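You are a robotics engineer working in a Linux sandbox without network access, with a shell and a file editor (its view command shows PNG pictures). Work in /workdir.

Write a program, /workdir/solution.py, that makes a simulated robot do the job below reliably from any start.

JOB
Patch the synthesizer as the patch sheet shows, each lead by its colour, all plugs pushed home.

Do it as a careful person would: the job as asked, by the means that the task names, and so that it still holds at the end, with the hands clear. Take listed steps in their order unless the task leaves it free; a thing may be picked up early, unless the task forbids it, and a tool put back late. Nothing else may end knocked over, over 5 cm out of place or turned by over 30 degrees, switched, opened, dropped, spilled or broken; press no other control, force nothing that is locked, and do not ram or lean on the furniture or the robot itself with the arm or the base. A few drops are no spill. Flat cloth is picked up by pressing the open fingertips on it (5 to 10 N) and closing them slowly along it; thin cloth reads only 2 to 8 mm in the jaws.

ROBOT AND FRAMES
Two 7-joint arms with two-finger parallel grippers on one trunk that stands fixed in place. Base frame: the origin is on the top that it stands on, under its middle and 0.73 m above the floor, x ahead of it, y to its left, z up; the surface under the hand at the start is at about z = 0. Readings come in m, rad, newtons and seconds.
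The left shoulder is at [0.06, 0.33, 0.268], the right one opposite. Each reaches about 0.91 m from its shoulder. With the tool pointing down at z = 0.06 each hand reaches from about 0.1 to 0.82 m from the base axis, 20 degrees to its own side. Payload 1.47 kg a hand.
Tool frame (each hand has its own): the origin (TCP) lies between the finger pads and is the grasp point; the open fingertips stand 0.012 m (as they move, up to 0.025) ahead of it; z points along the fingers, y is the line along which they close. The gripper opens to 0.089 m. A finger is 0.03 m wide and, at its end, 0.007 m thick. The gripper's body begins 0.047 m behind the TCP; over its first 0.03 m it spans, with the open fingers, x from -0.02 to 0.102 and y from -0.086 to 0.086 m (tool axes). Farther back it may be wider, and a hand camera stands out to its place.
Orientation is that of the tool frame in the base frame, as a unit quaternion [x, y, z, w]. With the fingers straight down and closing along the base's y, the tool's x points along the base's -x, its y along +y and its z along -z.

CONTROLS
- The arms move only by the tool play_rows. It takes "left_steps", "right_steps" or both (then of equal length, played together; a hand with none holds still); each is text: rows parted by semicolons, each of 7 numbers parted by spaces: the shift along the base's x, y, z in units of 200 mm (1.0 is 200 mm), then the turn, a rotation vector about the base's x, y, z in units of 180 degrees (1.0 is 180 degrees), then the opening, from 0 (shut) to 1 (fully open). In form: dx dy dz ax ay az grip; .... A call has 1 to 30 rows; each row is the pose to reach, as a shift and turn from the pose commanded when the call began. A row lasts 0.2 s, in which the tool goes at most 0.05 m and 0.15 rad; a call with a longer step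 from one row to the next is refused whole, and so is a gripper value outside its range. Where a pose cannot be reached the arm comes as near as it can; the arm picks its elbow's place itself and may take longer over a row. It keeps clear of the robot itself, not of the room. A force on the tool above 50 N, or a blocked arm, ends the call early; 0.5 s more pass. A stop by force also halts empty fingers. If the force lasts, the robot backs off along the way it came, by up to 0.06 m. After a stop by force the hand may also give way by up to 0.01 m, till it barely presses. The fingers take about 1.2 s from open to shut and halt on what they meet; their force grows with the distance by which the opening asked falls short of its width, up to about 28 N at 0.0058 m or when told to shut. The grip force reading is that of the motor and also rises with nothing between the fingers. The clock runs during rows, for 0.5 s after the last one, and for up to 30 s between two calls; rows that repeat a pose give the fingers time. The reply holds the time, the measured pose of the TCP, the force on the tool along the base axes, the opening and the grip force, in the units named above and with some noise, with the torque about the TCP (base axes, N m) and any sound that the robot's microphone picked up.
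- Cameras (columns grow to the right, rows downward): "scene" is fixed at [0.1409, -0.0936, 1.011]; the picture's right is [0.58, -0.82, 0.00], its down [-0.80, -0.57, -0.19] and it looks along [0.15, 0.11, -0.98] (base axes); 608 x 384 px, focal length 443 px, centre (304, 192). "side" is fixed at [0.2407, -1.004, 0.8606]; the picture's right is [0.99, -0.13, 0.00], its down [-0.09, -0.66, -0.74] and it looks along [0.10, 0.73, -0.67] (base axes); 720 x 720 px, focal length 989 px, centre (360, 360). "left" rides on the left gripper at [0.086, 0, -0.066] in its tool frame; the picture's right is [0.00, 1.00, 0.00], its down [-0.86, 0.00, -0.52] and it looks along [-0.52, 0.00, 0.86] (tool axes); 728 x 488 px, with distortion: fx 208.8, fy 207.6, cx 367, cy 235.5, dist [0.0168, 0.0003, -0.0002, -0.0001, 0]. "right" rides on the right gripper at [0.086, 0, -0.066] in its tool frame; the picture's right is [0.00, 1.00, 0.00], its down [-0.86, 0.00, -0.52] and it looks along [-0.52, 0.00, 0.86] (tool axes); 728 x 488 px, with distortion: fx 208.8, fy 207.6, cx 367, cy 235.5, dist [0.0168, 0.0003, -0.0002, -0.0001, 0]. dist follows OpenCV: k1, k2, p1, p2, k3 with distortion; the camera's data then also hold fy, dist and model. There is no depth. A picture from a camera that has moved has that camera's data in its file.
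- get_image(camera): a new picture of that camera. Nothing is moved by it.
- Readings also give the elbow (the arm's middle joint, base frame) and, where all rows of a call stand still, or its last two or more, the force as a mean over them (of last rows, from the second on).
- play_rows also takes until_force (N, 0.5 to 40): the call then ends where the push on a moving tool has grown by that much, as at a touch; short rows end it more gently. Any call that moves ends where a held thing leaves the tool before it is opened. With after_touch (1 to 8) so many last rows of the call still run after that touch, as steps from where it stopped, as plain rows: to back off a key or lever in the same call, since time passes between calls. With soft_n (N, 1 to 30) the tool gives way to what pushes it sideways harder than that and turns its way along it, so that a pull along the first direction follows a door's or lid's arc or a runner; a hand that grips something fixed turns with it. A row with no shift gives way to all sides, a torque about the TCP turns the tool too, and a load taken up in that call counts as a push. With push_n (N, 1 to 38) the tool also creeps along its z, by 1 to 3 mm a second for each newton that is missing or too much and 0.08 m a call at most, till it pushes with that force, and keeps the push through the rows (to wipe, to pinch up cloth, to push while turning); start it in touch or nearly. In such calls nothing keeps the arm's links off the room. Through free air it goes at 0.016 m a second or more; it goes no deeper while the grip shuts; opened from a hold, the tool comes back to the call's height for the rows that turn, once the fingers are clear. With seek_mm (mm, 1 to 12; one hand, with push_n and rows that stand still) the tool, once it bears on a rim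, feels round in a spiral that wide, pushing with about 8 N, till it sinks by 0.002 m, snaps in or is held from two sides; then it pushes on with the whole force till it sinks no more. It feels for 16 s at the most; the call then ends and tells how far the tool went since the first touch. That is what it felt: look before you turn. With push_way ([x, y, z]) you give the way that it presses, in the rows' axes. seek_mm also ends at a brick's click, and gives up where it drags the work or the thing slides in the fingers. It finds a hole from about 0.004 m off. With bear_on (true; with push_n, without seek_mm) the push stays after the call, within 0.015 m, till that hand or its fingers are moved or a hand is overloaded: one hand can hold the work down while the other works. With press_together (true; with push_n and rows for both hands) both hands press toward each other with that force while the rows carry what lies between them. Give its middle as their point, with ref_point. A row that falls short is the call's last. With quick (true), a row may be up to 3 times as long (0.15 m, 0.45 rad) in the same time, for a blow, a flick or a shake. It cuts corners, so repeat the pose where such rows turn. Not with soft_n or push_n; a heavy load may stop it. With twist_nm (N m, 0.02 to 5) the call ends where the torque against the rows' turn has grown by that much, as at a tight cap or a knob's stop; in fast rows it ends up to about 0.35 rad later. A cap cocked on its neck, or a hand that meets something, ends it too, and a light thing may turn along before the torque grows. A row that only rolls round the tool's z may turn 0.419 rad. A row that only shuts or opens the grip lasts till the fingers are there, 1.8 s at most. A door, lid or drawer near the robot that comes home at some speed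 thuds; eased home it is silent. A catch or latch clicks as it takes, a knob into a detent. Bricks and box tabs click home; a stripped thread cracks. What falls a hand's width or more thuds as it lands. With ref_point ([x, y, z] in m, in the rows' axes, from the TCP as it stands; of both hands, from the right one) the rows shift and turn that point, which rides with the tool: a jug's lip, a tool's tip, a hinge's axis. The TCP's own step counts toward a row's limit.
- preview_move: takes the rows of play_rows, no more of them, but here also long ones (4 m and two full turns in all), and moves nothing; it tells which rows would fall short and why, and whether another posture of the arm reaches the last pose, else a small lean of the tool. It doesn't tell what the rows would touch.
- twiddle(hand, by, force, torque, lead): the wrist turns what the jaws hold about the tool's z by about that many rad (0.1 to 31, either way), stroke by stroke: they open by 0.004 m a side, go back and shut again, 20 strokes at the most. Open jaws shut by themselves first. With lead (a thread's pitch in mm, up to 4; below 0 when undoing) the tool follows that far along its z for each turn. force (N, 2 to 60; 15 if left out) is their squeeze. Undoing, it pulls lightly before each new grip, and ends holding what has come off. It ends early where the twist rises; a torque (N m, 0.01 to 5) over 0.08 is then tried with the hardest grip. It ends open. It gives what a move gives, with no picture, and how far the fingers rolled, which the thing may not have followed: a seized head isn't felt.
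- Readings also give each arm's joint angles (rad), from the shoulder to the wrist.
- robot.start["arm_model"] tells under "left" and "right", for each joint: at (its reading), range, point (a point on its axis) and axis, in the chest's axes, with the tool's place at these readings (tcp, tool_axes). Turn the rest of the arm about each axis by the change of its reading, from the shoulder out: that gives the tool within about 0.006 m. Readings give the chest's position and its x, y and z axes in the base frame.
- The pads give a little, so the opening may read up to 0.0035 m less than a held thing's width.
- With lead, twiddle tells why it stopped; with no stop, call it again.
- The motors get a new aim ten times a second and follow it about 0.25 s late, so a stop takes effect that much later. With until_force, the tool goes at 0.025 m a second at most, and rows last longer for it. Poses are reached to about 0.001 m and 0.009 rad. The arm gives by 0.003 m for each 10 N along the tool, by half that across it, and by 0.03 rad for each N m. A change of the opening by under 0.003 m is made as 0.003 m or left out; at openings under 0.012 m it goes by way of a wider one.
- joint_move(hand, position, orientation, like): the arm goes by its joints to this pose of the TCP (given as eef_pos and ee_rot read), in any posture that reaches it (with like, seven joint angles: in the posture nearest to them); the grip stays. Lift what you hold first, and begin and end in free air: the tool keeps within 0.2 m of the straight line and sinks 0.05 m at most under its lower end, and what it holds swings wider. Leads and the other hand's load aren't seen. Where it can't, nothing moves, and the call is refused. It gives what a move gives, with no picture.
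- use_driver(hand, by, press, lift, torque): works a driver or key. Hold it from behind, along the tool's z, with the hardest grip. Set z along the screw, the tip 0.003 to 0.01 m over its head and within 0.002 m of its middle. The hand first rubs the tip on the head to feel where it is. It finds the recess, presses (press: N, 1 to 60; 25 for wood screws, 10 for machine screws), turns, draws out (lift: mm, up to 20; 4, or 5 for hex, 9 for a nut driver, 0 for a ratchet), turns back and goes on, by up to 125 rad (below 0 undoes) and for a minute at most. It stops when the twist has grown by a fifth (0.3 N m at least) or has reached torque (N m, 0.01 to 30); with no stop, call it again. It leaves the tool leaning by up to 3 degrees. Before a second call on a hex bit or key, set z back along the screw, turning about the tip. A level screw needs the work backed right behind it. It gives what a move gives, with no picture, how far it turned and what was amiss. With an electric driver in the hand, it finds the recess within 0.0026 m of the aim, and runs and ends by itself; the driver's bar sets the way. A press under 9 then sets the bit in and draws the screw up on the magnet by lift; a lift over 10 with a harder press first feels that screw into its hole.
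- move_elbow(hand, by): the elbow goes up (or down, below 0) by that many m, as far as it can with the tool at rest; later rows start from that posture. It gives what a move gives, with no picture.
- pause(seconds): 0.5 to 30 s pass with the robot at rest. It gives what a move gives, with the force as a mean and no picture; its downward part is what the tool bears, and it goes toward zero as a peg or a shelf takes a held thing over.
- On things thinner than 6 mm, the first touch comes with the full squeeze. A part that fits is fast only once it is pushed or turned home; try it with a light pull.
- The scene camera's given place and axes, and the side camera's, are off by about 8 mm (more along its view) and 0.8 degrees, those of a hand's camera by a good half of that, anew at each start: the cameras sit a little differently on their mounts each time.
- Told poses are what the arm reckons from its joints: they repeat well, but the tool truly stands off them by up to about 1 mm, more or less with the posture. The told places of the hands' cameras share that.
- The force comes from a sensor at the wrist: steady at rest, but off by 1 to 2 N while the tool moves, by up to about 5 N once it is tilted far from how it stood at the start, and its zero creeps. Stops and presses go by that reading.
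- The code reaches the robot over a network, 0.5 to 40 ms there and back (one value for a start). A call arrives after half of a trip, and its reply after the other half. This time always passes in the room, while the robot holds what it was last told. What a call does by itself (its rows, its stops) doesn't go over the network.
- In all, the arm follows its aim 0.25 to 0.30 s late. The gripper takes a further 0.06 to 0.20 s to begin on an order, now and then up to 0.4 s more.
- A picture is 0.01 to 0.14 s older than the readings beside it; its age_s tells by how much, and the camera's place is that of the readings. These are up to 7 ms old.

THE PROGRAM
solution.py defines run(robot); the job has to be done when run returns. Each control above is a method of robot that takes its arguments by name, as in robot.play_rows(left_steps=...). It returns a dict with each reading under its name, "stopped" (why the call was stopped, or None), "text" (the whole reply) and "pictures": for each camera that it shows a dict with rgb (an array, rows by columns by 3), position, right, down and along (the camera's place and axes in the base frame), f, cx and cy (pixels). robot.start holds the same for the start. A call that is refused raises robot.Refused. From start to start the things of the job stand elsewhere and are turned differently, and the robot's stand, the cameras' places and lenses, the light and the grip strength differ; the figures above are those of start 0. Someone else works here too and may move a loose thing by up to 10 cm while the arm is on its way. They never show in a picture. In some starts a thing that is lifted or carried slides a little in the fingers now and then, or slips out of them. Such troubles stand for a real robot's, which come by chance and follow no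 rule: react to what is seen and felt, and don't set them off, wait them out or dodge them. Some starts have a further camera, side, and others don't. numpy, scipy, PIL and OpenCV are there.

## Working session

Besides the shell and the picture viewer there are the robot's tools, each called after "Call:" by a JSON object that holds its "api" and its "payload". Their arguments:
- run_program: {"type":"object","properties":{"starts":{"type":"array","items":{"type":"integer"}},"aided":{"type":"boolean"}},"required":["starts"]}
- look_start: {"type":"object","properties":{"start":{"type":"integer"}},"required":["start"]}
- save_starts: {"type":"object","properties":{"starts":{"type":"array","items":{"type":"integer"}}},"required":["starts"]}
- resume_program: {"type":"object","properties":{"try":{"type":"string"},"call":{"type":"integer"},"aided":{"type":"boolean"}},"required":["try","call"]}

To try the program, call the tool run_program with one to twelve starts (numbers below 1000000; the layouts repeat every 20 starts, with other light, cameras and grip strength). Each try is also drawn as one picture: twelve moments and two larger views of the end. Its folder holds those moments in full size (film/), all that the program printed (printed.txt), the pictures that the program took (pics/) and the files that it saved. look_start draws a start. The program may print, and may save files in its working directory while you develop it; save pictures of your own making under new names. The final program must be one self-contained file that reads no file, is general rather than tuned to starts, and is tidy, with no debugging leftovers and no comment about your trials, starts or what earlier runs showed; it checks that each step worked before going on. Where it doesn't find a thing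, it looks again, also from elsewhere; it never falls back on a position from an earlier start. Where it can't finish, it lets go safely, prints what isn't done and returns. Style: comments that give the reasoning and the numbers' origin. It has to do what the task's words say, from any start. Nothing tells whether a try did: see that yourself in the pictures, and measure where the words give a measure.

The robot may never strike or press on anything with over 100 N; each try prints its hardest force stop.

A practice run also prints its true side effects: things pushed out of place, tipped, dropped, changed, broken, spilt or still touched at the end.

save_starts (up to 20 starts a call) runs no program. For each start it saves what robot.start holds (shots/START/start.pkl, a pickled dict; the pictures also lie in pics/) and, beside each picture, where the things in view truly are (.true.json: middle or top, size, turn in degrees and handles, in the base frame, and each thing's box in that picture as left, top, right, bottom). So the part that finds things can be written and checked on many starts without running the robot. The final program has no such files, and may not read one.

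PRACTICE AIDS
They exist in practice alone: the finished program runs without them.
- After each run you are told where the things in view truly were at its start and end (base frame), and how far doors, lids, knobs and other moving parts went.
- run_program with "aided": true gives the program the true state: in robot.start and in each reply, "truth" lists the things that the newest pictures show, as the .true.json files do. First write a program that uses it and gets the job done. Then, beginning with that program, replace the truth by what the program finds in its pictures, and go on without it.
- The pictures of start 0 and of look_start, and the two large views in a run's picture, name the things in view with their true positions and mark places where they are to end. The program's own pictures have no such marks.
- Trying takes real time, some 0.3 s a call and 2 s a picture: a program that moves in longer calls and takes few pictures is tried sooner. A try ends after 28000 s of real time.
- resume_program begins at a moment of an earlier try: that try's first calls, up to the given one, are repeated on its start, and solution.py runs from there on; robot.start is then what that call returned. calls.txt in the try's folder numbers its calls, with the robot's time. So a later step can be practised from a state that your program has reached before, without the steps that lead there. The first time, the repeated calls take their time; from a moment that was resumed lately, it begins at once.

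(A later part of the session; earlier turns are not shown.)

```bash
cd /workdir && head -c 3500 runs/047_start12/printed.txt; echo; ls; ls runs | tail -20; cat build.sh; tail -60 solution.py
```

```text
right 1.7 [ 0.07 -0.42  0.01  1.81  0.05  0.88 -2.17] [ 0.02 -0.   -0.01  0.   -0.01  0.    0.01] [ 0.55 -0.28  0.59]
right 1.2 [ 0.14 -0.39  0.03  1.68  0.1   1.07 -2.03] [-0.02 -0.    0.01  0.01  0.01 -0.01 -0.01] [ 0.52 -0.23  0.61]
right 1.1 [ 0.21 -0.36  0.04  1.54  0.15  1.25 -1.9 ] [ 0.01 -0.   -0.01  0.   -0.01 -0.    0.01] [ 0.49 -0.18  0.63]
right 1.0 [ 0.29 -0.34  0.05  1.4   0.19  1.43 -1.76] [-0.02 -0.    0.01  0.    0.01 -0.   -0.01] [ 0.44 -0.14  0.65]
right 1.0 [ 0.36 -0.31  0.06  1.26  0.24  1.61 -1.63] [-0.  0.  0. -0. -0.  0.  0.] [ 0.39 -0.11  0.66]
right 0.9 [ 0.43 -0.28  0.08  1.13  0.29  1.8  -1.49] [-0.04 -0.    0.02 -0.    0.01  0.   -0.01] [ 0.33 -0.09  0.67]
right 1.0 [ 0.5  -0.25  0.09  0.99  0.34  1.98 -1.36] [-0.07 -0.01  0.04  0.01  0.02 -0.   -0.02] [ 0.27 -0.08  0.68]
right 3.1 [ 0.15 -0.39  0.03  1.66  0.1   1.08 -2.02] [ 1.6  -0.4  -0.72 -0.07 -1.08  0.36  0.64] [ 0.52 -0.23  0.61]
right 2.7 [ 0.   -0.45  0.    1.95  0.    0.7  -2.3 ] [-0.01 -0.    0.01  0.    0.01  0.01 -0.01] [ 0.56 -0.33  0.57]
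left 1.1 [ 0.05 -0.43  0.01  1.86  0.03  0.82 -2.21] [-0.04  0.    0.02 -0.    0.02  0.01 -0.01] [0.55 0.3  0.59]
left 0.9 [ 0.09 -0.41  0.02  1.78  0.06  0.93 -2.13] [-0.02 -0.    0.01 -0.    0.01  0.   -0.  ] [0.54 0.27 0.6 ]
left 0.9 [ 0.14 -0.4   0.02  1.69  0.09  1.05 -2.04] [-0.04 -0.    0.03  0.01  0.02 -0.   -0.01] [0.52 0.24 0.61]
left 0.9 [ 0.18 -0.38  0.03  1.6   0.12  1.17 -1.96] [ 0.01 -0.   -0.   -0.   -0.01  0.    0.01] [0.5  0.2  0.62]
left 0.9 [ 0.23 -0.36  0.04  1.51  0.15  1.28 -1.87] [-0.01 -0.    0.01  0.    0.   -0.   -0.  ] [0.48 0.18 0.63]
left 0.9 [ 0.27 -0.34  0.05  1.43  0.19  1.4  -1.79] [-0.03 -0.01  0.02  0.    0.02 -0.   -0.01] [0.45 0.15 0.64]
left 0.9 [ 0.32 -0.32  0.06  1.34  0.22  1.51 -1.7 ] [ 0.01 -0.01 -0.01  0.01 -0.   -0.01 -0.  ] [0.42 0.13 0.65]
left 0.9 [ 0.36 -0.3   0.07  1.25  0.25  1.63 -1.62] [-0.02 -0.    0.01  0.    0.   -0.   -0.  ] [0.38 0.11 0.66]
left 1.0 [ 0.41 -0.29  0.07  1.16  0.28  1.75 -1.53] [-0.04  0.    0.02 -0.    0.01  0.01 -0.01] [0.35 0.09 0.67]
left 0.9 [ 0.45 -0.27  0.08  1.08  0.31  1.86 -1.45] [-0.06 -0.01  0.04  0.01  0.02 -0.   -0.01] [0.31 0.08 0.68]
left 0.9 [ 0.5  -0.25  0.09  0.99  0.34  1.98 -1.36] [ 0. -0.  0.  0. -0. -0.  0.] [0.27 0.08 0.68]
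left 0.9 [ 0.45 -0.27  0.08  1.08  0.31  1.86 -1.45] [ 0.03 -0.   -0.02  0.01 -0.01 -0.    0.01] [0.31 0.08 0.68]
left 0.9 [ 0.41 -0.29  0.07  1.16  0.28  1.75 -1.53] [ 0.05  0.   -0.03 -0.   -0.01  0.    0.01] [0.35 0.09 0.67]
left 0.9 [ 0.36 -0.3   0.07  1.25  0.25  1.63 -1.62] [ 0.01  0.   -0.01 -0.    0.   -0.   -0.  ] [0.38 0.11 0.66]
left 0.9 [ 0.32 -0.32  0.06  1.34  0.22  1.51 -1.7 ] [ 0.04  0.   -0.02 -0.01 -0.01  0.01  0.01] [0.42 0.13 0.65]
left 0.9 [ 0.27 -0.34  0.05  1.43  0.19  1.4  -1.79] [ 0.01  0.   -0.01 -0.01 -0.    0.01  0.  ] [0.45 0.15 0.64]
left 0.9 [ 0.23 -0.36  0.04  1.51  0.15  1.28 -1.87] [ 0.04 -0.   -0.02  0.01 -0.01 -0.    0.01] [0.48 0.18 0.63]
left 1.0 [ 0.18 -0.38  0.03  1.6   0.12  1.17 -1.96] [ 0.02  0.   -0.02 -0.   -0.01  0.01  0.01] [0.5  0.21 0.62]
left 0.9 [ 0.14 -0.4   0.02  1.69  0.09  1.05 -2.04] [ 0.05  0.   -0.04 -0.   -0.02  0.    0.02] [0.52 0.24 0.61]
left 0.9 [ 0.09 -0.41  0.02  1.78  0.06  0.93 -2.13] [ 0.02  0.   -0.02 -0.01 -0.01  0.01  0.01] [0.54 0.27 0.6 ]
left 0.9 [ 0.05 -0.43  0.01  1.86  0.03  0.82 -2.21] [ 0.05 -0.   -0.04 -0.   -0.03  0.    0.02] [0.55 0.3  0.59]
left 0.9 [ 0.   -0.45  0.    1.95  0.    0.7  -2.3 ] [-0.01 -0.    0.01 
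build.sh
dev
lg
mine
mont.py
pics
pk
rs
runs
sg
shots
sm
solution.py
src
start0
042_start472
042_start475
042_start476
042_start478
043_start470
044_start471
045_start470
046_start560
046_start561
046_start562
046_start565
046_start566
046_start567
046_start568
046_start569
046_start570
046_start573
046_start576
046_start582
047_start12
#!/bin/bash
# build.sh [final]
cd /workdir; cat src/a_head.py src/b_see.py src/c_move.py src/d_job.py > dev/clean.py
if [ "$1" = final ]; then cp dev/clean.py solution.py; else cat dev/clean.py dev/debug.py > solution.py; fi
python3 -m pyflakes dev/clean.py 2>/dev/null; python3 -c "import ast;ast.parse(open('/workdir/solution.py').read())"; wc -l dev/clean.py
                self.patch_lead(colour)
            for jack in self.proud:
                self.attempt(self.finish_push, jack)
            self.doubtful = not self.persist(self.inspect)
            if not self.left_undone():
                return

    def left_undone(self):
        if not self.patch:
            return ["no lead is patched"]
        name = "{} jack {}".format
        return ([f"no {colour} plug is in the {name(row, column + 1)}"
                 for colour in self.patch for row, column in self.missing(colour)]
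                + [f"the plug in the {name(row, column + 1)} is not home" for row, column in self.proud]
                + ["the plugs could not be checked"] * self.doubtful)

    def do(self):
        if all(self.persist(step) for step in (self.find_synth, self.calibrate, self.find_patch)):
            self.attempt(self.survey)  # each plug is looked for again before it is taken
            self.patch_all()
        for hand in self.hands:
            self.attempt(hand.park)


def run(robot):
    job = Job(robot)
    job.do()
    undone = job.left_undone()
    print("Not done: " + "; ".join(undone) + "." if undone else "All four leads are patched.")

np.set_printoptions(precision=2, suppress=True, linewidth=200)
def run(robot):
    job = Job(robot)
    if robot.start['clock'] > 1:
        v = job.right
        def pics():
            for c in ('scene', 'side', 'left', 'right'):
                try: robot.get_image(camera=c)
                except Exception as e: print(e)
        pics()
        for i in range(9):
            v.play(np.array([np.r_[-0.01 * v.pose.axes[:, 2] / 0.2, 0, 0, 0]] * 3), until_force=4)
            print(v.pose.at * 100, v.read('wrist_force'), job.left.read('wrist_force'), bool(job.reading['stopped']))
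            if np.linalg.norm(v.read('wrist_force')) > 5: break
        pics()
        return
    a = np.array([0.5, -0.25, 0.09, 0.99, 0.34, 1.98, -1.36]); b = Hand.PARKED
    def hop(h, q):
        t = job.reading['clock']
        try: h.hop(h.arm.tool_at(q), q)
        except Trouble as e: print('  ', e)
        print(h.name, '%.1f' % (job.reading['clock'] - t), q, h.joints - q, h.pose.at)
    for h in job.hands:
        for q in np.linspace(h.joints, b, 4)[1:]: h.hop(h.arm.tool_at(q), q)
    h = job.right
    for s in np.linspace(1, 0, 8)[1:]: hop(h, a + s * (b - a))
    hop(h, a + 0.7 * (b - a)); hop(h, b)
    h = job.left
    for s in np.linspace(1, 0, 12)[1:]: hop(h, a + s * (b - a))
    for s in np.linspace(0, 1, 12)[1:]: hop(h, a + s * (b - a))
```

```bash
cd /workdir && cat src/a_head.py src/c_move.py
```

```text
"""Patch a desktop synthesizer as its patch sheet shows.

The hand cameras find the panel, calibrate themselves on its jack rings and read the sheet.
A lead's first plug is taken by its barrel with the hand leaning over the cord, so that it can be
stood upright over its jack. A plug that lies too awkwardly for that, as the second one mostly
does, is taken as it lies; the other hand then holds its pin while the fingers swing in line
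with it. The tip feels for the jack, and the plug is pushed until it is heard to snap home.
At the end the cameras check that every plug stands in its jack at the height of home.

Lengths are in metres, forces in newtons, and angles in degrees except for the joints'.
"""
import contextlib
import functools
import itertools
from collections import namedtuple

import cv2
import numpy as np
from scipy.optimize import least_squares
from scipy.spatial.transform import Rotation

X, Y, Z = np.eye(3)
RANDOM = np.random.default_rng(0)
DOWN = np.diag([-1.0, 1.0, -1.0])  # the tool's axes with the fingers straight down

# The things, as measured in rectified pictures. The synthesizer's frame has its origin on the
# bench under the middle of the case, with x away from the robot and y to the left.
BOARD_Z, PANEL_Z = 0.009, 0.0665
BOARD = ((-0.160, -0.370, -0.1), (0.160, 0.370, BOARD_Z))
# Where the wall at the bench's left end gives way to a doorway. It is put 13 mm nearer than it
# was measured, as the synthesizer may stand a little off its usual place on the bench.
DOORPOST = (-0.26, 0.495, 0)
NEAREST_WALL = 0.42  # the y of a wall that just leaves room for the left shoulder
ROOM_DEPTH = 0.62    # from the doorpost to the framed boards on the wall behind the bench
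CASE = ((-0.098, -0.164, -0.1), (0.098, 0.164, PANEL_Z))
CHEEKS = (((-0.098, 0.150, -0.1), (0.098, 0.164, 0.070)),
          ((-0.098, -0.164, -0.1), (0.098, -0.150, 0.070)))
KNOBS = ((0.036, -0.137, 0.0), (0.060, 0.137, 0.081))
ROWS = {"OUT": -0.006, "IN": -0.061}
JACKS = {(row, column): np.array([x, 0.125 - 0.05 * column, PANEL_Z])
         for row, x in ROWS.items() for column in range(6)}
RING = (0.0040, 0.0086)  # inner and outer radius of the bright ring round a jack

# The sheet leans back by 60 degrees and draws the six modules in the panel's own order.
SHEET_WIDTH, SHEET_LENGTH, SHEET_LEAN = 0.42, 0.304, 60
SHEET_PITCH, SHEET_ROWS, SHEET_HEADER = 0.0645, {"OUT": 0.1746, "IN": 0.124}, 0.254

# A plug, along its axis from the middle of its coloured barrel toward the tip.
TAIL, SHOULDER, COLLAR, TIP = -0.0305, -0.0165, 0.0185, 0.0485
BARREL_RADIUS, PIN_RADIUS = 0.0075, 0.0032
HOME_Z = PANEL_Z + COLLAR  # the barrel's middle once the collar is down on the jack
# Most cords of seated plugs arch up to 0.17 m, but between two plugs a loop can stand 0.28 m high.
OVER_PLUGS, OVER_CORDS, OVER_LOOPS = 0.125, 0.195, 0.285
# How far apart a lead's two tails may be taken: its 0.42 m, less the bends round the fingers.
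LEASH = 0.32
TUG = 3.5  # over the force reading's noise in motion, and a third of what drags the synthesizer

# Each lead's hue with its tolerance, and the saturation that tells it from the most similar
# things near by (the wall and the board's rim for yellow, the bench mat for green). In the
# hand's shadow the light is warmer, which takes green down to a hue of about 104.
COLOURS = {"red": (358, 14, 0.47), "yellow": (49, 11, 0.54),
           "green": (126, 31, 0.42), "blue": (226, 24, 0.40)}

Plug = namedtuple("Plug", "centre axis")  # the barrel's middle, and the way the tip points
Pose = namedtuple("Pose", "at axes")      # a frame's origin and its axes as columns

# A hand camera's nominal place in its tool frame (right, down and along as columns).
CAMERA = Pose(np.array([0.086, 0, -0.066]),
              np.array([[0, 1, 0], [-0.856, 0, -0.517], [-0.517, 0, 0.856]]).T)


class Trouble(Exception):
    """A step did not work; the caller may look again and retry."""


class Refusal(Trouble):
    """The robot would not make a move, and has stayed where it was."""


def unit(v):
    return v / np.linalg.norm(v, axis=-1, keepdims=True)


def turn(axis, degrees):
    return Rotation.from_rotvec(np.radians(degrees) * unit(np.asarray(axis, float))).as_matrix()


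def angle_between(a, b):
    return np.degrees(np.arccos(np.clip(np.sum(unit(a) * unit(b), axis=-1), -1, 1)))


def turn_between(a, b):
    """The rotation vector (rad) that takes the axes a to the axes b."""
    return Rotation.from_matrix(b @ a.T).as_rotvec()


def to_world(frame, points):
    return np.asarray(points) @ frame.axes.T + frame.at


def to_frame(frame, points):
    return (np.asarray(points) - frame.at) @ frame.axes


def box_corners(box):
    return np.array(list(itertools.product(*zip(*box))))


def box_distance(points, box):
    low, high = np.array(box)
    beyond = np.maximum(low - points, points - high)
    return np.linalg.norm(np.maximum(beyond, 0), axis=-1) + np.minimum(beyond.max(axis=-1), 0)


def segment_distance(points, a, b):
    share = np.clip((points - a) @ (b - a) / np.sum((b - a) ** 2), 0, 1)
    return np.linalg.norm(points - a - share[..., None] * (b - a), axis=-1)


def plug_points(plug, start=TAIL, end=TIP):
    return plug.centre + np.linspace(start, end, 10)[:, None] * plug.axis


def gripper_boxes(opening):
    """The gripper's outline in the tool frame, measured in side views; the fingertips first."""
    w = opening / 2
    finger = [((-0.0155, w, 0.012), (0.0155, w + 0.007, 0.025)),
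              ((-0.0155, w, -0.018), (0.0155, w + 0.0135, 0.012)),
              ((-0.012, w, -0.030), (0.012, w + 0.022, -0.018)),
              ((-0.012, w, -0.038), (0.012, w + 0.036, -0.030)),
              ((-0.012, w, -0.075), (0.012, w + 0.050, -0.038))]
    boxes = []
    for (x0, y0, z0), (x1, y1, z1) in finger:
        boxes += [((x0, y0, z0), (x1, y1, z1)), ((x0, -y1, z0), (x1, -y0, z1))]
    return boxes + [((-0.026, -0.040, -0.075), (0.026, 0.040, -0.050)),   # palm
                    ((-0.038, -0.052, -0.158), (0.038, 0.052, -0.075)),   # body
                    ((-0.038, -0.038, -0.200), (0.038, 0.038, -0.158)),   # flange
                    ((-0.057, -0.017, -0.122), (-0.035, 0.017, -0.084)),  # box on the body
                    ((0.035, -0.013, -0.130), (0.085, 0.013, -0.090)),    # camera bracket
                    ((0.076, -0.013, -0.100), (0.108, 0.013, -0.068))]    # camera


# ---------------------------------------------------------------------------------- moving

@functools.lru_cache(maxsize=None)
def gripper_points(opening):
    """Points over the gripper's outline; the first 16 are the corners of the fingertips."""
    boxes = gripper_boxes(opening)
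    points = [box_corners(box) for box in boxes[:2]]
    for box in boxes[2:]:
        ticks = [np.linspace(a, b, int(np.ceil((b - a) / 0.02)) + 1) for a, b in zip(*box)]
        grid = np.array(list(itertools.product(*ticks)))
        points.append(grid[box_distance(grid, box) > -1e-6])
    return np.concatenate(points)


def stack(poses):
    return Pose(np.array([pose.at for pose in poses]), np.array([pose.axes for pose in poses]))


def carry_points(tools, points):
    """Points given in the tool frame, for each of a stack of tool poses."""
    return tools.at[:, None] + points @ tools.axes.transpose(0, 2, 1)


def gaps(a, b):
    """The distance from each point of a to each point of b."""
    return np.linalg.norm(a[..., None, :] - b[..., None, :, :], axis=-1)


def blend(a, b, pivot=np.zeros(3)):
    """Poses after a and up to b, 25 mm or 0.15 rad apart; the tool's point pivot goes straight."""
    start, end, spin = to_world(a, pivot), to_world(b, pivot), turn_between(a.axes, b.axes)
    count = int(max(np.linalg.norm(end - start) / 0.025, np.linalg.norm(spin) / 0.15)) + 1
    poses = []
    for share in np.arange(1, count + 1) / count:
        axes = Rotation.from_rotvec(spin * share).as_matrix() @ a.axes
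        poses.append(Pose(start + share * (end - start) - axes @ pivot, axes))
    return poses


def through(marks):
    return [pose for a, b in zip(marks, marks[1:]) for pose in blend(a, b)]


def raised(pose, by):
    return Pose(pose.at + by * Z, pose.axes)


def shortfall(value, wanted):
    """0 where the value is as large as wanted, rising to 1 where it is nothing."""
    return np.maximum(1 - value / wanted, 0)


def heard(reading, sound):
    return any("heard" in line and sound in line for line in reading["text"].splitlines())


class Scene:
    """Where things are, and how much room they leave."""

    def __init__(self):
        self.synth = self.sheet = None
        self.seated = {}  # jack: colour
        self.loose = {}   # colour: plugs last seen lying about
        self.failed_grips = []  # where the fingertips were in the grips that came to nothing
        self.doorpost = np.array([0.1, NEAREST_WALL, 0])  # until it is known

    def jack(self, jack):
        return to_world(self.synth, JACKS[jack])

    def ground(self, points, margin=0):
        """The height of the highest surface within a margin of each point's plumb line."""
        local = to_frame(self.synth, points)[..., :2]
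        height = np.zeros(local.shape[:-1])
        for low, high in (BOARD, CASE, *CHEEKS):
            height[np.all((local + margin > low[:2]) & (local - margin < high[:2]), axis=-1)] = high[2]
        return height

    def room(self, points):
        """Each point's distance from the bench, the board, the synthesizer and the sheet."""
        if self.synth is None:
            return points[..., 2] - 0.2  # until it is seen, keep well over the work
        local = to_frame(self.synth, points)
        room = functools.reduce(np.minimum, (box_distance(local, box) for box in
                                             (BOARD, CASE, KNOBS, *CHEEKS)), points[..., 2])
        # Until the sheet is read, all the room behind the board may be taken by it.
        sheet = self.sheet or Pose(to_world(self.synth, 0.16 * X), self.synth.axes)
        paper = Pose(sheet.at, sheet.axes @ turn(Y, -SHEET_LEAN))
        half = SHEET_WIDTH / 2 if self.sheet else 0.5
        return np.minimum(room, box_distance(to_frame(paper, points),
                                             ((0, -half, -0.2), (SHEET_LENGTH, half, 0))))

    def side_room(self, points):
        """Distance from the walls, and from bounds in the doorway and past the bench's open end."""
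        x, y, _ = self.doorpost
        return np.min([box_distance(points, ((x, y, -1), (2, 2, 2))), x + ROOM_DEPTH - points[..., 0],
                       y + 0.12 - points[..., 1], points[..., 1] + 0.66], axis=0)

    @property
    def ceiling(self):
        """The height over all cords."""
        looped = len(set(self.seated.values())) < len(self.seated)
        return OVER_LOOPS if looped else OVER_CORDS

    def cord_room(self, points):
        """Distance from the space that the cords of seated plugs arch through."""
        if not self.seated:
            return np.full(points.shape[:-1], np.inf)
        local = to_frame(self.synth, points)
        wide = ((-0.2, -0.33, 0), (0.2, 0.33, OVER_CORDS - 0.015))
        tall = ((-0.15, -0.2, 0), (0.13, 0.2, self.ceiling - 0.015))
        return np.minimum(box_distance(local, wide), box_distance(local, tall))

    def plug_obstacles(self, but=None):
        """Points along the plugs that stand or lie about."""
        plugs = [Plug(self.jack(jack) + (HOME_Z - PANEL_Z) * Z, -Z) for jack in self.seated]
        plugs += [plug for plugs in self.loose.values() for plug in plugs if plug is not but]
        return np.concatenate([np.zeros((0, 3))] + [plug_points(plug) for plug in plugs])

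    def cord_stems(self):
        """Points along the seated plugs' cords, which rise straight for some 4 cm."""
        return np.array([self.jack(jack) + height * Z for jack in self.seated
                         for height in np.arange(0.055, 0.095, 0.008)]).reshape(-1, 3)

    def hand_room(self, tools, opening, but=None):
        """The least room round the gripper at each tool pose; its tips may touch the ground."""
        points = carry_points(tools, gripper_points(opening))
        room = self.room(points[:, 16:]).min(axis=1)
        if self.synth is None:
            return room
        plugs = gripper_distances(tools, opening, self.plug_obstacles(but)) - BARREL_RADIUS
        return np.minimum(room, plugs.min(axis=1, initial=np.inf))


def gripper_distances(tools, opening, points):
    """The distance of each point from the gripper, at each tool pose."""
    local = (points - tools.at[:, None]) @ tools.axes
    return functools.reduce(np.minimum, (box_distance(local, box) for box in gripper_boxes(opening)))


class Arm:
    """An arm's kinematics, for many postures at once. The third joint is the spare one."""

    SIX, SEVEN = [0, 1, 3, 4, 5, 6], list(range(7))  # the joints without and with the spare one
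    BENDS = np.linspace(-0.9, 0.9, 7)  # farther bends bring the shoulder near a singular posture
    # The arm's shape was carved from its silhouettes. Balls stand for the upper arm, the elbow (2),
    # the forearm's root (2) and tube (2), the wrist's side plate (2) and housing (2), and the hand.
    RADII = np.array([0.06, 0.055, 0.052, 0.052, 0.05, 0.05, 0.05, 0.048, 0.048, 0.048, 0.052,
                      0.055, 0.065, 0.04, 0.03])
    WRIST, FLANGE, PALM = 7, 11, 12  # their places among the balls
    BASE_RADIUS = 0.06
    # The side plates' rounded rims stand out past the balls: each one's hinge, its middle from
    # the wrist (along the forearm, along that hinge and across both), and its radius. The third
    # gives 2 cm more to the middle of the elbow's plate, which passes closest by the doorpost.
    RIMS = ((3, (-0.3425, 0.097, -0.0775), 0.048), (3, (-0.26, 0.097, 0), 0.048),
            (3, (-0.30, 0.118, -0.04), 0.04), (5, (-0.075, 0.07, 0), 0.039), (5, (0, 0.073, 0), 0.039))
    ROUNDING = 0.015

    def __init__(self, start, name):
        model = start["arm_model"][name]
        chest = Pose(np.array(start["chest position"]), np.array(start["chest axes"]).T)
        self.told = np.array(model["at"])
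        self.low, self.high = np.array(model["range"]).T
        self.high[3] = 2.98  # folded farther, the elbow brings the arm too near itself
        self.low[5] = 0.12   # nearly straight, the wrist may be flipped over by joint_move
        self.points = to_world(chest, model["point"])
        self.ways = unit(np.array(model["axis"]) @ chest.axes.T)
        self.tool = Pose(to_world(chest, model["tcp"]), Rotation.from_matrix(
            chest.axes @ np.array(model["tool_axes"]).T).as_matrix())
        self.crosses = np.array([np.cross(np.eye(3), way) for way in self.ways])
        self.sense = np.sign(self.ways[0, 2])  # one arm's rolling joints count the other way round
        self.side = 1 if name == "left" else -1

    def forward(self, joints):
        """The tool poses, and a point on each joint's axis and its direction."""
        angles = (np.atleast_2d(joints) - self.told)[..., None, None]
< truncated lines 318-510 >
...rgmin(), []
        for layer, choice in zip(layers[::-1], choices[::-1]):
            path.append(layer[lane])
            lane = choice[lane]
        return np.array(path[::-1]), totals.min()

    def swing(self, start, end):
        """Postures straight between two, if they keep the hand clear of everything."""
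        path = np.linspace(start, end, int(np.abs(end - start).max() / 0.1) + 2)[1:]
        tools = self.arm.forward(path)[0]
        cords = self.scene.cord_room(carry_points(tools, self.outline))
        apart = gripper_distances(tools, self.opening, to_world(self.other.pose, self.other.outline))
        clear = ((cords.min(axis=1) > 0) & (apart.min(axis=1) > 0.02)
                 & (self.scene.hand_room(tools, self.opening) > 0.02))
        # Leaving a tight place is allowed, but not coming into another.
        if clear.argmax() < 4 and clear[clear.argmax():].all():
            return path if np.isfinite(self.costs(path, start=start)).all() else None
        return None

    def way_to(self, goal, tries=0):
        """Postures that lead to a goal: straight, by the parking place, or by random stops."""
        path = self.swing(self.joints, goal)
        if path is not None:
            return path
        stops = [self.parked, self.parked * (1, 1, 1, 1, 1, 1, 0)]
        for share in np.linspace(0.1, 0.7, tries):
            stray = RANDOM.normal(0, 0.25, 7) + RANDOM.normal(0, 0.3) * np.array([-1, 0, 1, 0, 0, 0, 0])
            stops.append(self.joints + share * (goal - self.joints) + stray)
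        reached = [self.joints[None]]
        for stop in stops:
            nearest = np.argmin([np.abs(path[-1] - stop)[:6].max() for path in reached])
            for path in (reached[i] for i in sorted({0, nearest})):
                leg = self.swing(path[-1], stop)
                if leg is not None:
                    reached.append(np.concatenate([path, leg]))
                    rest = self.swing(stop, goal)
                    if rest is not None:
                        return np.concatenate([reached[-1][1:], rest])
                    break
        return None

    def follow(self, path, stray=0.008):
        """Go through a run of postures, in hops from which the run strays but little."""
        path = np.vstack([self.joints, path])
        places = self.arm.forward(path)[0].at
        done = 0
        while done < len(path) - 1:
            hop = done + 1
            while hop < len(path) - 1 and np.abs(path[hop + 1] - path[done]).max() < 0.9:
                straight = np.linspace(path[done], path[hop + 1], 30)
                strays = places[done:hop + 2, None] - self.arm.forward(straight)[0].at
                if (np.linalg.norm(strays, axis=2).min(axis=1).max() > stray
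                        or np.isinf(self.costs(straight[2::3], start=path[done])).any()):
                    break
                hop += 1
            self.hop(self.arm.tool_at(path[hop]), path[hop])
            done = hop

    def hop(self, pose, joints):
        self.job.call("joint_move", hand=self.name, position=pose.at.tolist(),
                      orientation=Rotation.from_matrix(pose.axes).as_quat().tolist(),
                      like=joints.tolist())
        self.check()

    def travel(self, goal):
        """Take the hand up from where it is and over to a posture."""
        self.rise()
        path = self.way_to(goal)
        if path is None:
            self.other.park()
            path = self.way_to(goal, 100)
        if path is None:
            raise Trouble(f"the {self.name} arm has no clear way")
        self.follow(path)

    def choose_parking(self):
        """Where the wall is near, the parked arm has to keep its elbow in."""
        joints, cost = self.best_postures(self.arm.forward(self.PARKED)[0], self.PARKED[None])
        if np.isfinite(cost[0]):
            self.parked = joints[0]

    @property
    def is_parked(self):
        return np.abs(self.joints - self.parked).max() < 0.2

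    def park(self):
        if self.is_parked:
            return
        self.rise()
        for _ in range(3):
            path = self.way_to(self.parked, 150)
            if path is not None:
                self.follow(path)
                return
            # There is more room higher up and toward the parking place.
            way = unit(unit(self.arm.tool_at(self.parked).at - self.pose.at) + Z)
            self.glide(Pose(self.pose.at + 0.05 * way, self.pose.axes))
        raise Trouble(f"the {self.name} arm has no clear way back")

    def headroom(self, pose):
        """How far the hand has to go up from a pose to be over the cords."""
        return self.scene.ceiling - to_world(pose, self.outline)[:, 2].min()

    def way_up(self):
        """Poses up over the cords and the postures for them, if any. At the end of its reach the
        hand has to draw back toward its parking place as it rises."""
        start, by = self.pose, self.headroom(self.pose)
        back = unit((self.arm.tool_at(self.parked).at - start.at) * (1, 1, 0))
        straight = blend(start, raised(start, by))
        for drift in (0, 0.04, 0.08, 0.14):
            poses = [Pose(pose.at + drift * i / len(straight) * back, pose.axes)
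                     for i, pose in enumerate(straight)]
            path, cost = self.route(poses, self.joints)
            if np.isfinite(cost):
                return poses, path
        return straight, None

    def rise(self):
        """Take the hand up over the cords. One that runs round a finger catches on the pad's
        upper edge, so at a tug the hand steps aside, each time another way, and tries again."""
        start = self.pose
        for bearing in (0, 180, 90, 270, 45, 225, 135, 315):
            if self.headroom(self.pose) < 0.012:
                return
            poses, path = self.way_up()
            if path is not None and self.scene.cord_room(to_world(self.pose, self.outline)).min() > 0:
                self.follow(path)
                return
            if self.creep(poses, 3):
                return
            print(f"The {self.name} hand is held back on its way up.")
            step = 0.05 * turn(Z, bearing) @ unit(start.axes[:, 0] * (1, 1, 0) + 1e-6)
            self.slide(Pose(np.append((start.at + step)[:2], self.pose.at[2]), start.axes), touch=3)
        raise Trouble(f"the {self.name} hand cannot get free of a cord")

    def glide(self, goal, pivot=np.zeros(3)):
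        """A straight move that is too long to leave the elbow to the robot."""
        path, cost = self.route(blend(self.pose, goal, pivot), self.joints)
        if not np.isfinite(cost):
            raise Trouble(f"the {self.name} arm has no room for a straight move")
        self.follow(path, 0.002)

    def creep(self, poses, touch=TUG, back=3, step=0.01):
        """Go slowly through the poses, and tell whether that was done without a push or tug of
        touch (N). After one, the hand goes back along its way by so many poses."""
        path, cost = self.route(poses, self.joints)
        trail, before = [self.pose, *poses], self.read("wrist_force")
        for first in range(0, len(poses), 4):
            last = min(first + 4, len(poses))
            touched = self.slide(*poses[first:last], step=step, touch=touch)
            force = self.read("wrist_force")
            # A pull may also build up over several calls, each of which measures anew.
            touched |= (np.linalg.norm(force - before) > touch + 2
                        and np.linalg.norm(force) > np.linalg.norm(before))
            if touched or np.linalg.norm(self.pose.at - trail[last].at) > 0.012:
                near = min(range(first, last + 1),
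                           key=lambda i: np.linalg.norm(trail[i].at - self.pose.at))
                if back:
                    self.creep(trail[:max(near, 1)][::-1][:back], 8, 0)
                return False
            # The robot has picked the elbow's place; swing it back to the planned one.
            if np.isfinite(cost) and np.abs(self.joints - path[last - 1]).max() > 0.25:
                self.bend_to(path[last - 1, 2])
        return True

    def bend_to(self, bend):
        """Swing the elbow round, with the tool at rest."""
        path = self.arm.solve(self.pose, self.arm.bent(self.joints, np.linspace(self.joints[2], bend, 8)))
        if np.isfinite(self.costs(path, start=self.joints)).all():
            with contextlib.suppress(Refusal):  # the tool is in its place either way
                self.follow(path[1:], 0.003)

    def mind_wall(self, goals):
        """In rows the robot turns its joints as little as it can, wherever that takes the elbow.
        If it would be toward the wall, first swing the elbow to where it will stay clear."""
        bends = np.append(self.joints[2], Arm.BENDS)
        runs = [self.arm.solve(self.pose, self.arm.bent(self.joints, bends))]
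        for pose in through([self.pose, *goals]):
            runs.append(self.arm.solve(pose, runs[-1], Arm.SEVEN))
        joints = np.concatenate(runs[1:])
        # At the end of a joint's range, the robot swings the elbow aside by up to 4 cm.
        room = self.wall_room(self.arm.forward(joints))
        room -= 0.04 * (self.arm.slack(joints) < 0).any(axis=1, keepdims=True)
        room = np.nan_to_num(room.reshape(len(runs) - 1, len(bends), -1).min(axis=(0, 2)), nan=-1)
        if -1 < room[0] < 0.02:
            merits = np.minimum(room, 0.035) - 0.01 * np.abs(bends - bends[0])
            merits[np.isinf(self.costs(runs[0], start=self.joints))] = -np.inf
            if merits.argmax() > 0:
                self.bend_to(bends[merits.argmax()])

    def slide(self, *goals, step=0.01, touch=None):
        """Short straight moves. With touch (N) they end at that push, and tell whether they did."""
        if np.linalg.norm(goals[-1].at - self.pose.at) > 0.02:
            self.mind_wall(goals)
        now, rows = self.pose, [np.zeros(6)]
        for goal in goals:
            row = np.concatenate([goal.at - now.at, turn_between(now.axes, goal.axes)])
            shift, spin = np.linalg.norm((row - rows[-1]).reshape(2, 3), axis=1)
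            count = min(int(max(shift / step, spin / 0.08)) + 1, 29 // len(goals))
            rows += list(np.linspace(rows[-1], row, count + 1)[1:])
        rows = np.array(rows[1:] + rows[-1:])  # the last row lets the arm settle
        self.play(rows / np.repeat([0.2, np.pi], 3), **({"until_force": touch} if touch else {}))
        return self.check(touch)

    def feel_down(self, by, step=0.002, touch=3):
        """Go down until something is touched, and tell whether it was. As a stop takes 0.25 s to
        act, steps of 2 mm keep the push on something hard under 20 N."""
        count = int(by / (25 * step)) + 1
        return any(self.slide(raised(self.pose, -by / count), step=step, touch=touch)
                   for _ in range(count))

    def grip(self, opening):
        self.asked, self.held = opening, None
        self.play([np.zeros(6)] * 2)

    def close_on(self, plug, widths):
        """Grip a plug, where it is as thick as something between two widths."""
        self.grip(0)
        if not widths[0] < self.width < widths[1]:
            raise Trouble(f"the {self.name} hand did not close on the plug")
        self.held, self.span = in_tool(self.pose, plug), self.width

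    def press(self, force, rows, **options):
        """Push straight down; tells whether a plug was heard to snap home."""
        self.play([np.zeros(6)] * rows, push_n=force, push_way=[0, 0, -1], **options)
        return heard(self.job.reading, "snap")

    def play(self, rows, **options):
        grip = min(self.asked / 0.089, 1.0)
        text = "; ".join(" ".join(f"{value:.5f}" for value in (*row, grip)) for row in rows)
        self.job.call("play_rows", **{f"{self.name}_steps": text}, **options)

    def check(self, touch=None):
        """Whether the last move ended at the touch asked for; any other stop is trouble."""
        stopped = self.job.reading["stopped"]
        if self.held is not None and self.width < self.span - 0.003:
            raise Trouble("the plug slipped out of the grip")
        if stopped and not (touch is True or touch and "as was asked" in stopped):
            raise Trouble(f"the {self.name} arm was stopped: {stopped}")
        return bool(stopped)

    def look(self):
        picture = self.job.robot.get_image(camera=self.name)["pictures"][self.name]
        return View(picture, self.camera, [(hand.pose, hand.width) for hand in (self, self.other)])

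    def look_at(self, target, distance, dislike):
        """Take the empty hand where its camera sees the target, and take a picture.

        dislike gives a cost for each direction from the target to the camera.
        """
        self.rise()
        ways = np.array([turn(Z, bearing) @ turn(Y, -height) @ X for height in range(25, 90, 10)
                         for bearing in range(0, 360, 15 if height < 60 else 30)])
        eyes = np.concatenate([target + ways * distance * more for more in (1, 1.2, 1.4)])
        eye_costs = np.tile(dislike(ways), 3) + np.repeat([0, 0.4, 0.8], len(ways))
        eye_costs += 5 * behind_case(self.scene.synth, target + 0.008 * Z, eyes)
        tilts = list(itertools.product(range(-30, 91, 30), (-30, -15, 0, 15), (-30, 0, 30)))
        turns = np.array([turn(Z, self.side * yaw) @ turn(Y, pitch) @ turn(X, roll) @ DOWN
                          for yaw, pitch, roll in tilts])
        # The camera's picture is clear of the fingers above its middle row.
        local = (target - eyes)[:, None, None] @ turns @ CAMERA.axes
        right, down = (local[..., 0, i] / np.maximum(local[..., 0, 2], 1e-3) for i in (0, 1))
        costs = (eye_costs[:, None] + 0.3 * right ** 2 + (down + 0.3) ** 2
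                 + 0.2 * (1 + turns[:, 2, 2]))
        places = eyes[:, None] - turns @ CAMERA.at
        lowest = places[..., 2] + (turns[:, 2] @ gripper_points(self.opening).T).min(axis=1)
        cords = self.scene.cord_room(places + 0.025 * turns[..., 2])
        costs[(np.abs(right) > 1) | (down < -0.75) | (down > -0.08) | (lowest < 0.19)
              | (cords < 0.015)] = np.inf
        order = np.argsort(costs, axis=None)[:np.isfinite(costs).sum()]
        for batch in np.array_split(order[:900], 6):
            i, j = np.unravel_index(batch, costs.shape)
            joints, awkward = self.best_postures(Pose(places[i, j], turns[j]))
            totals = costs[i, j] + awkward + 0.15 * np.abs(joints - self.joints).max(axis=1)
            for k in np.argsort(totals)[:12]:
                path = self.way_to(joints[k]) if np.isfinite(totals[k]) else None
                if path is not None:
                    self.follow(path)
                    return self.look()
        if not self.is_parked:
            self.park()
            return self.look_at(target, distance, dislike)
        raise Trouble(f"the {self.name} hand finds no place to look from")
```

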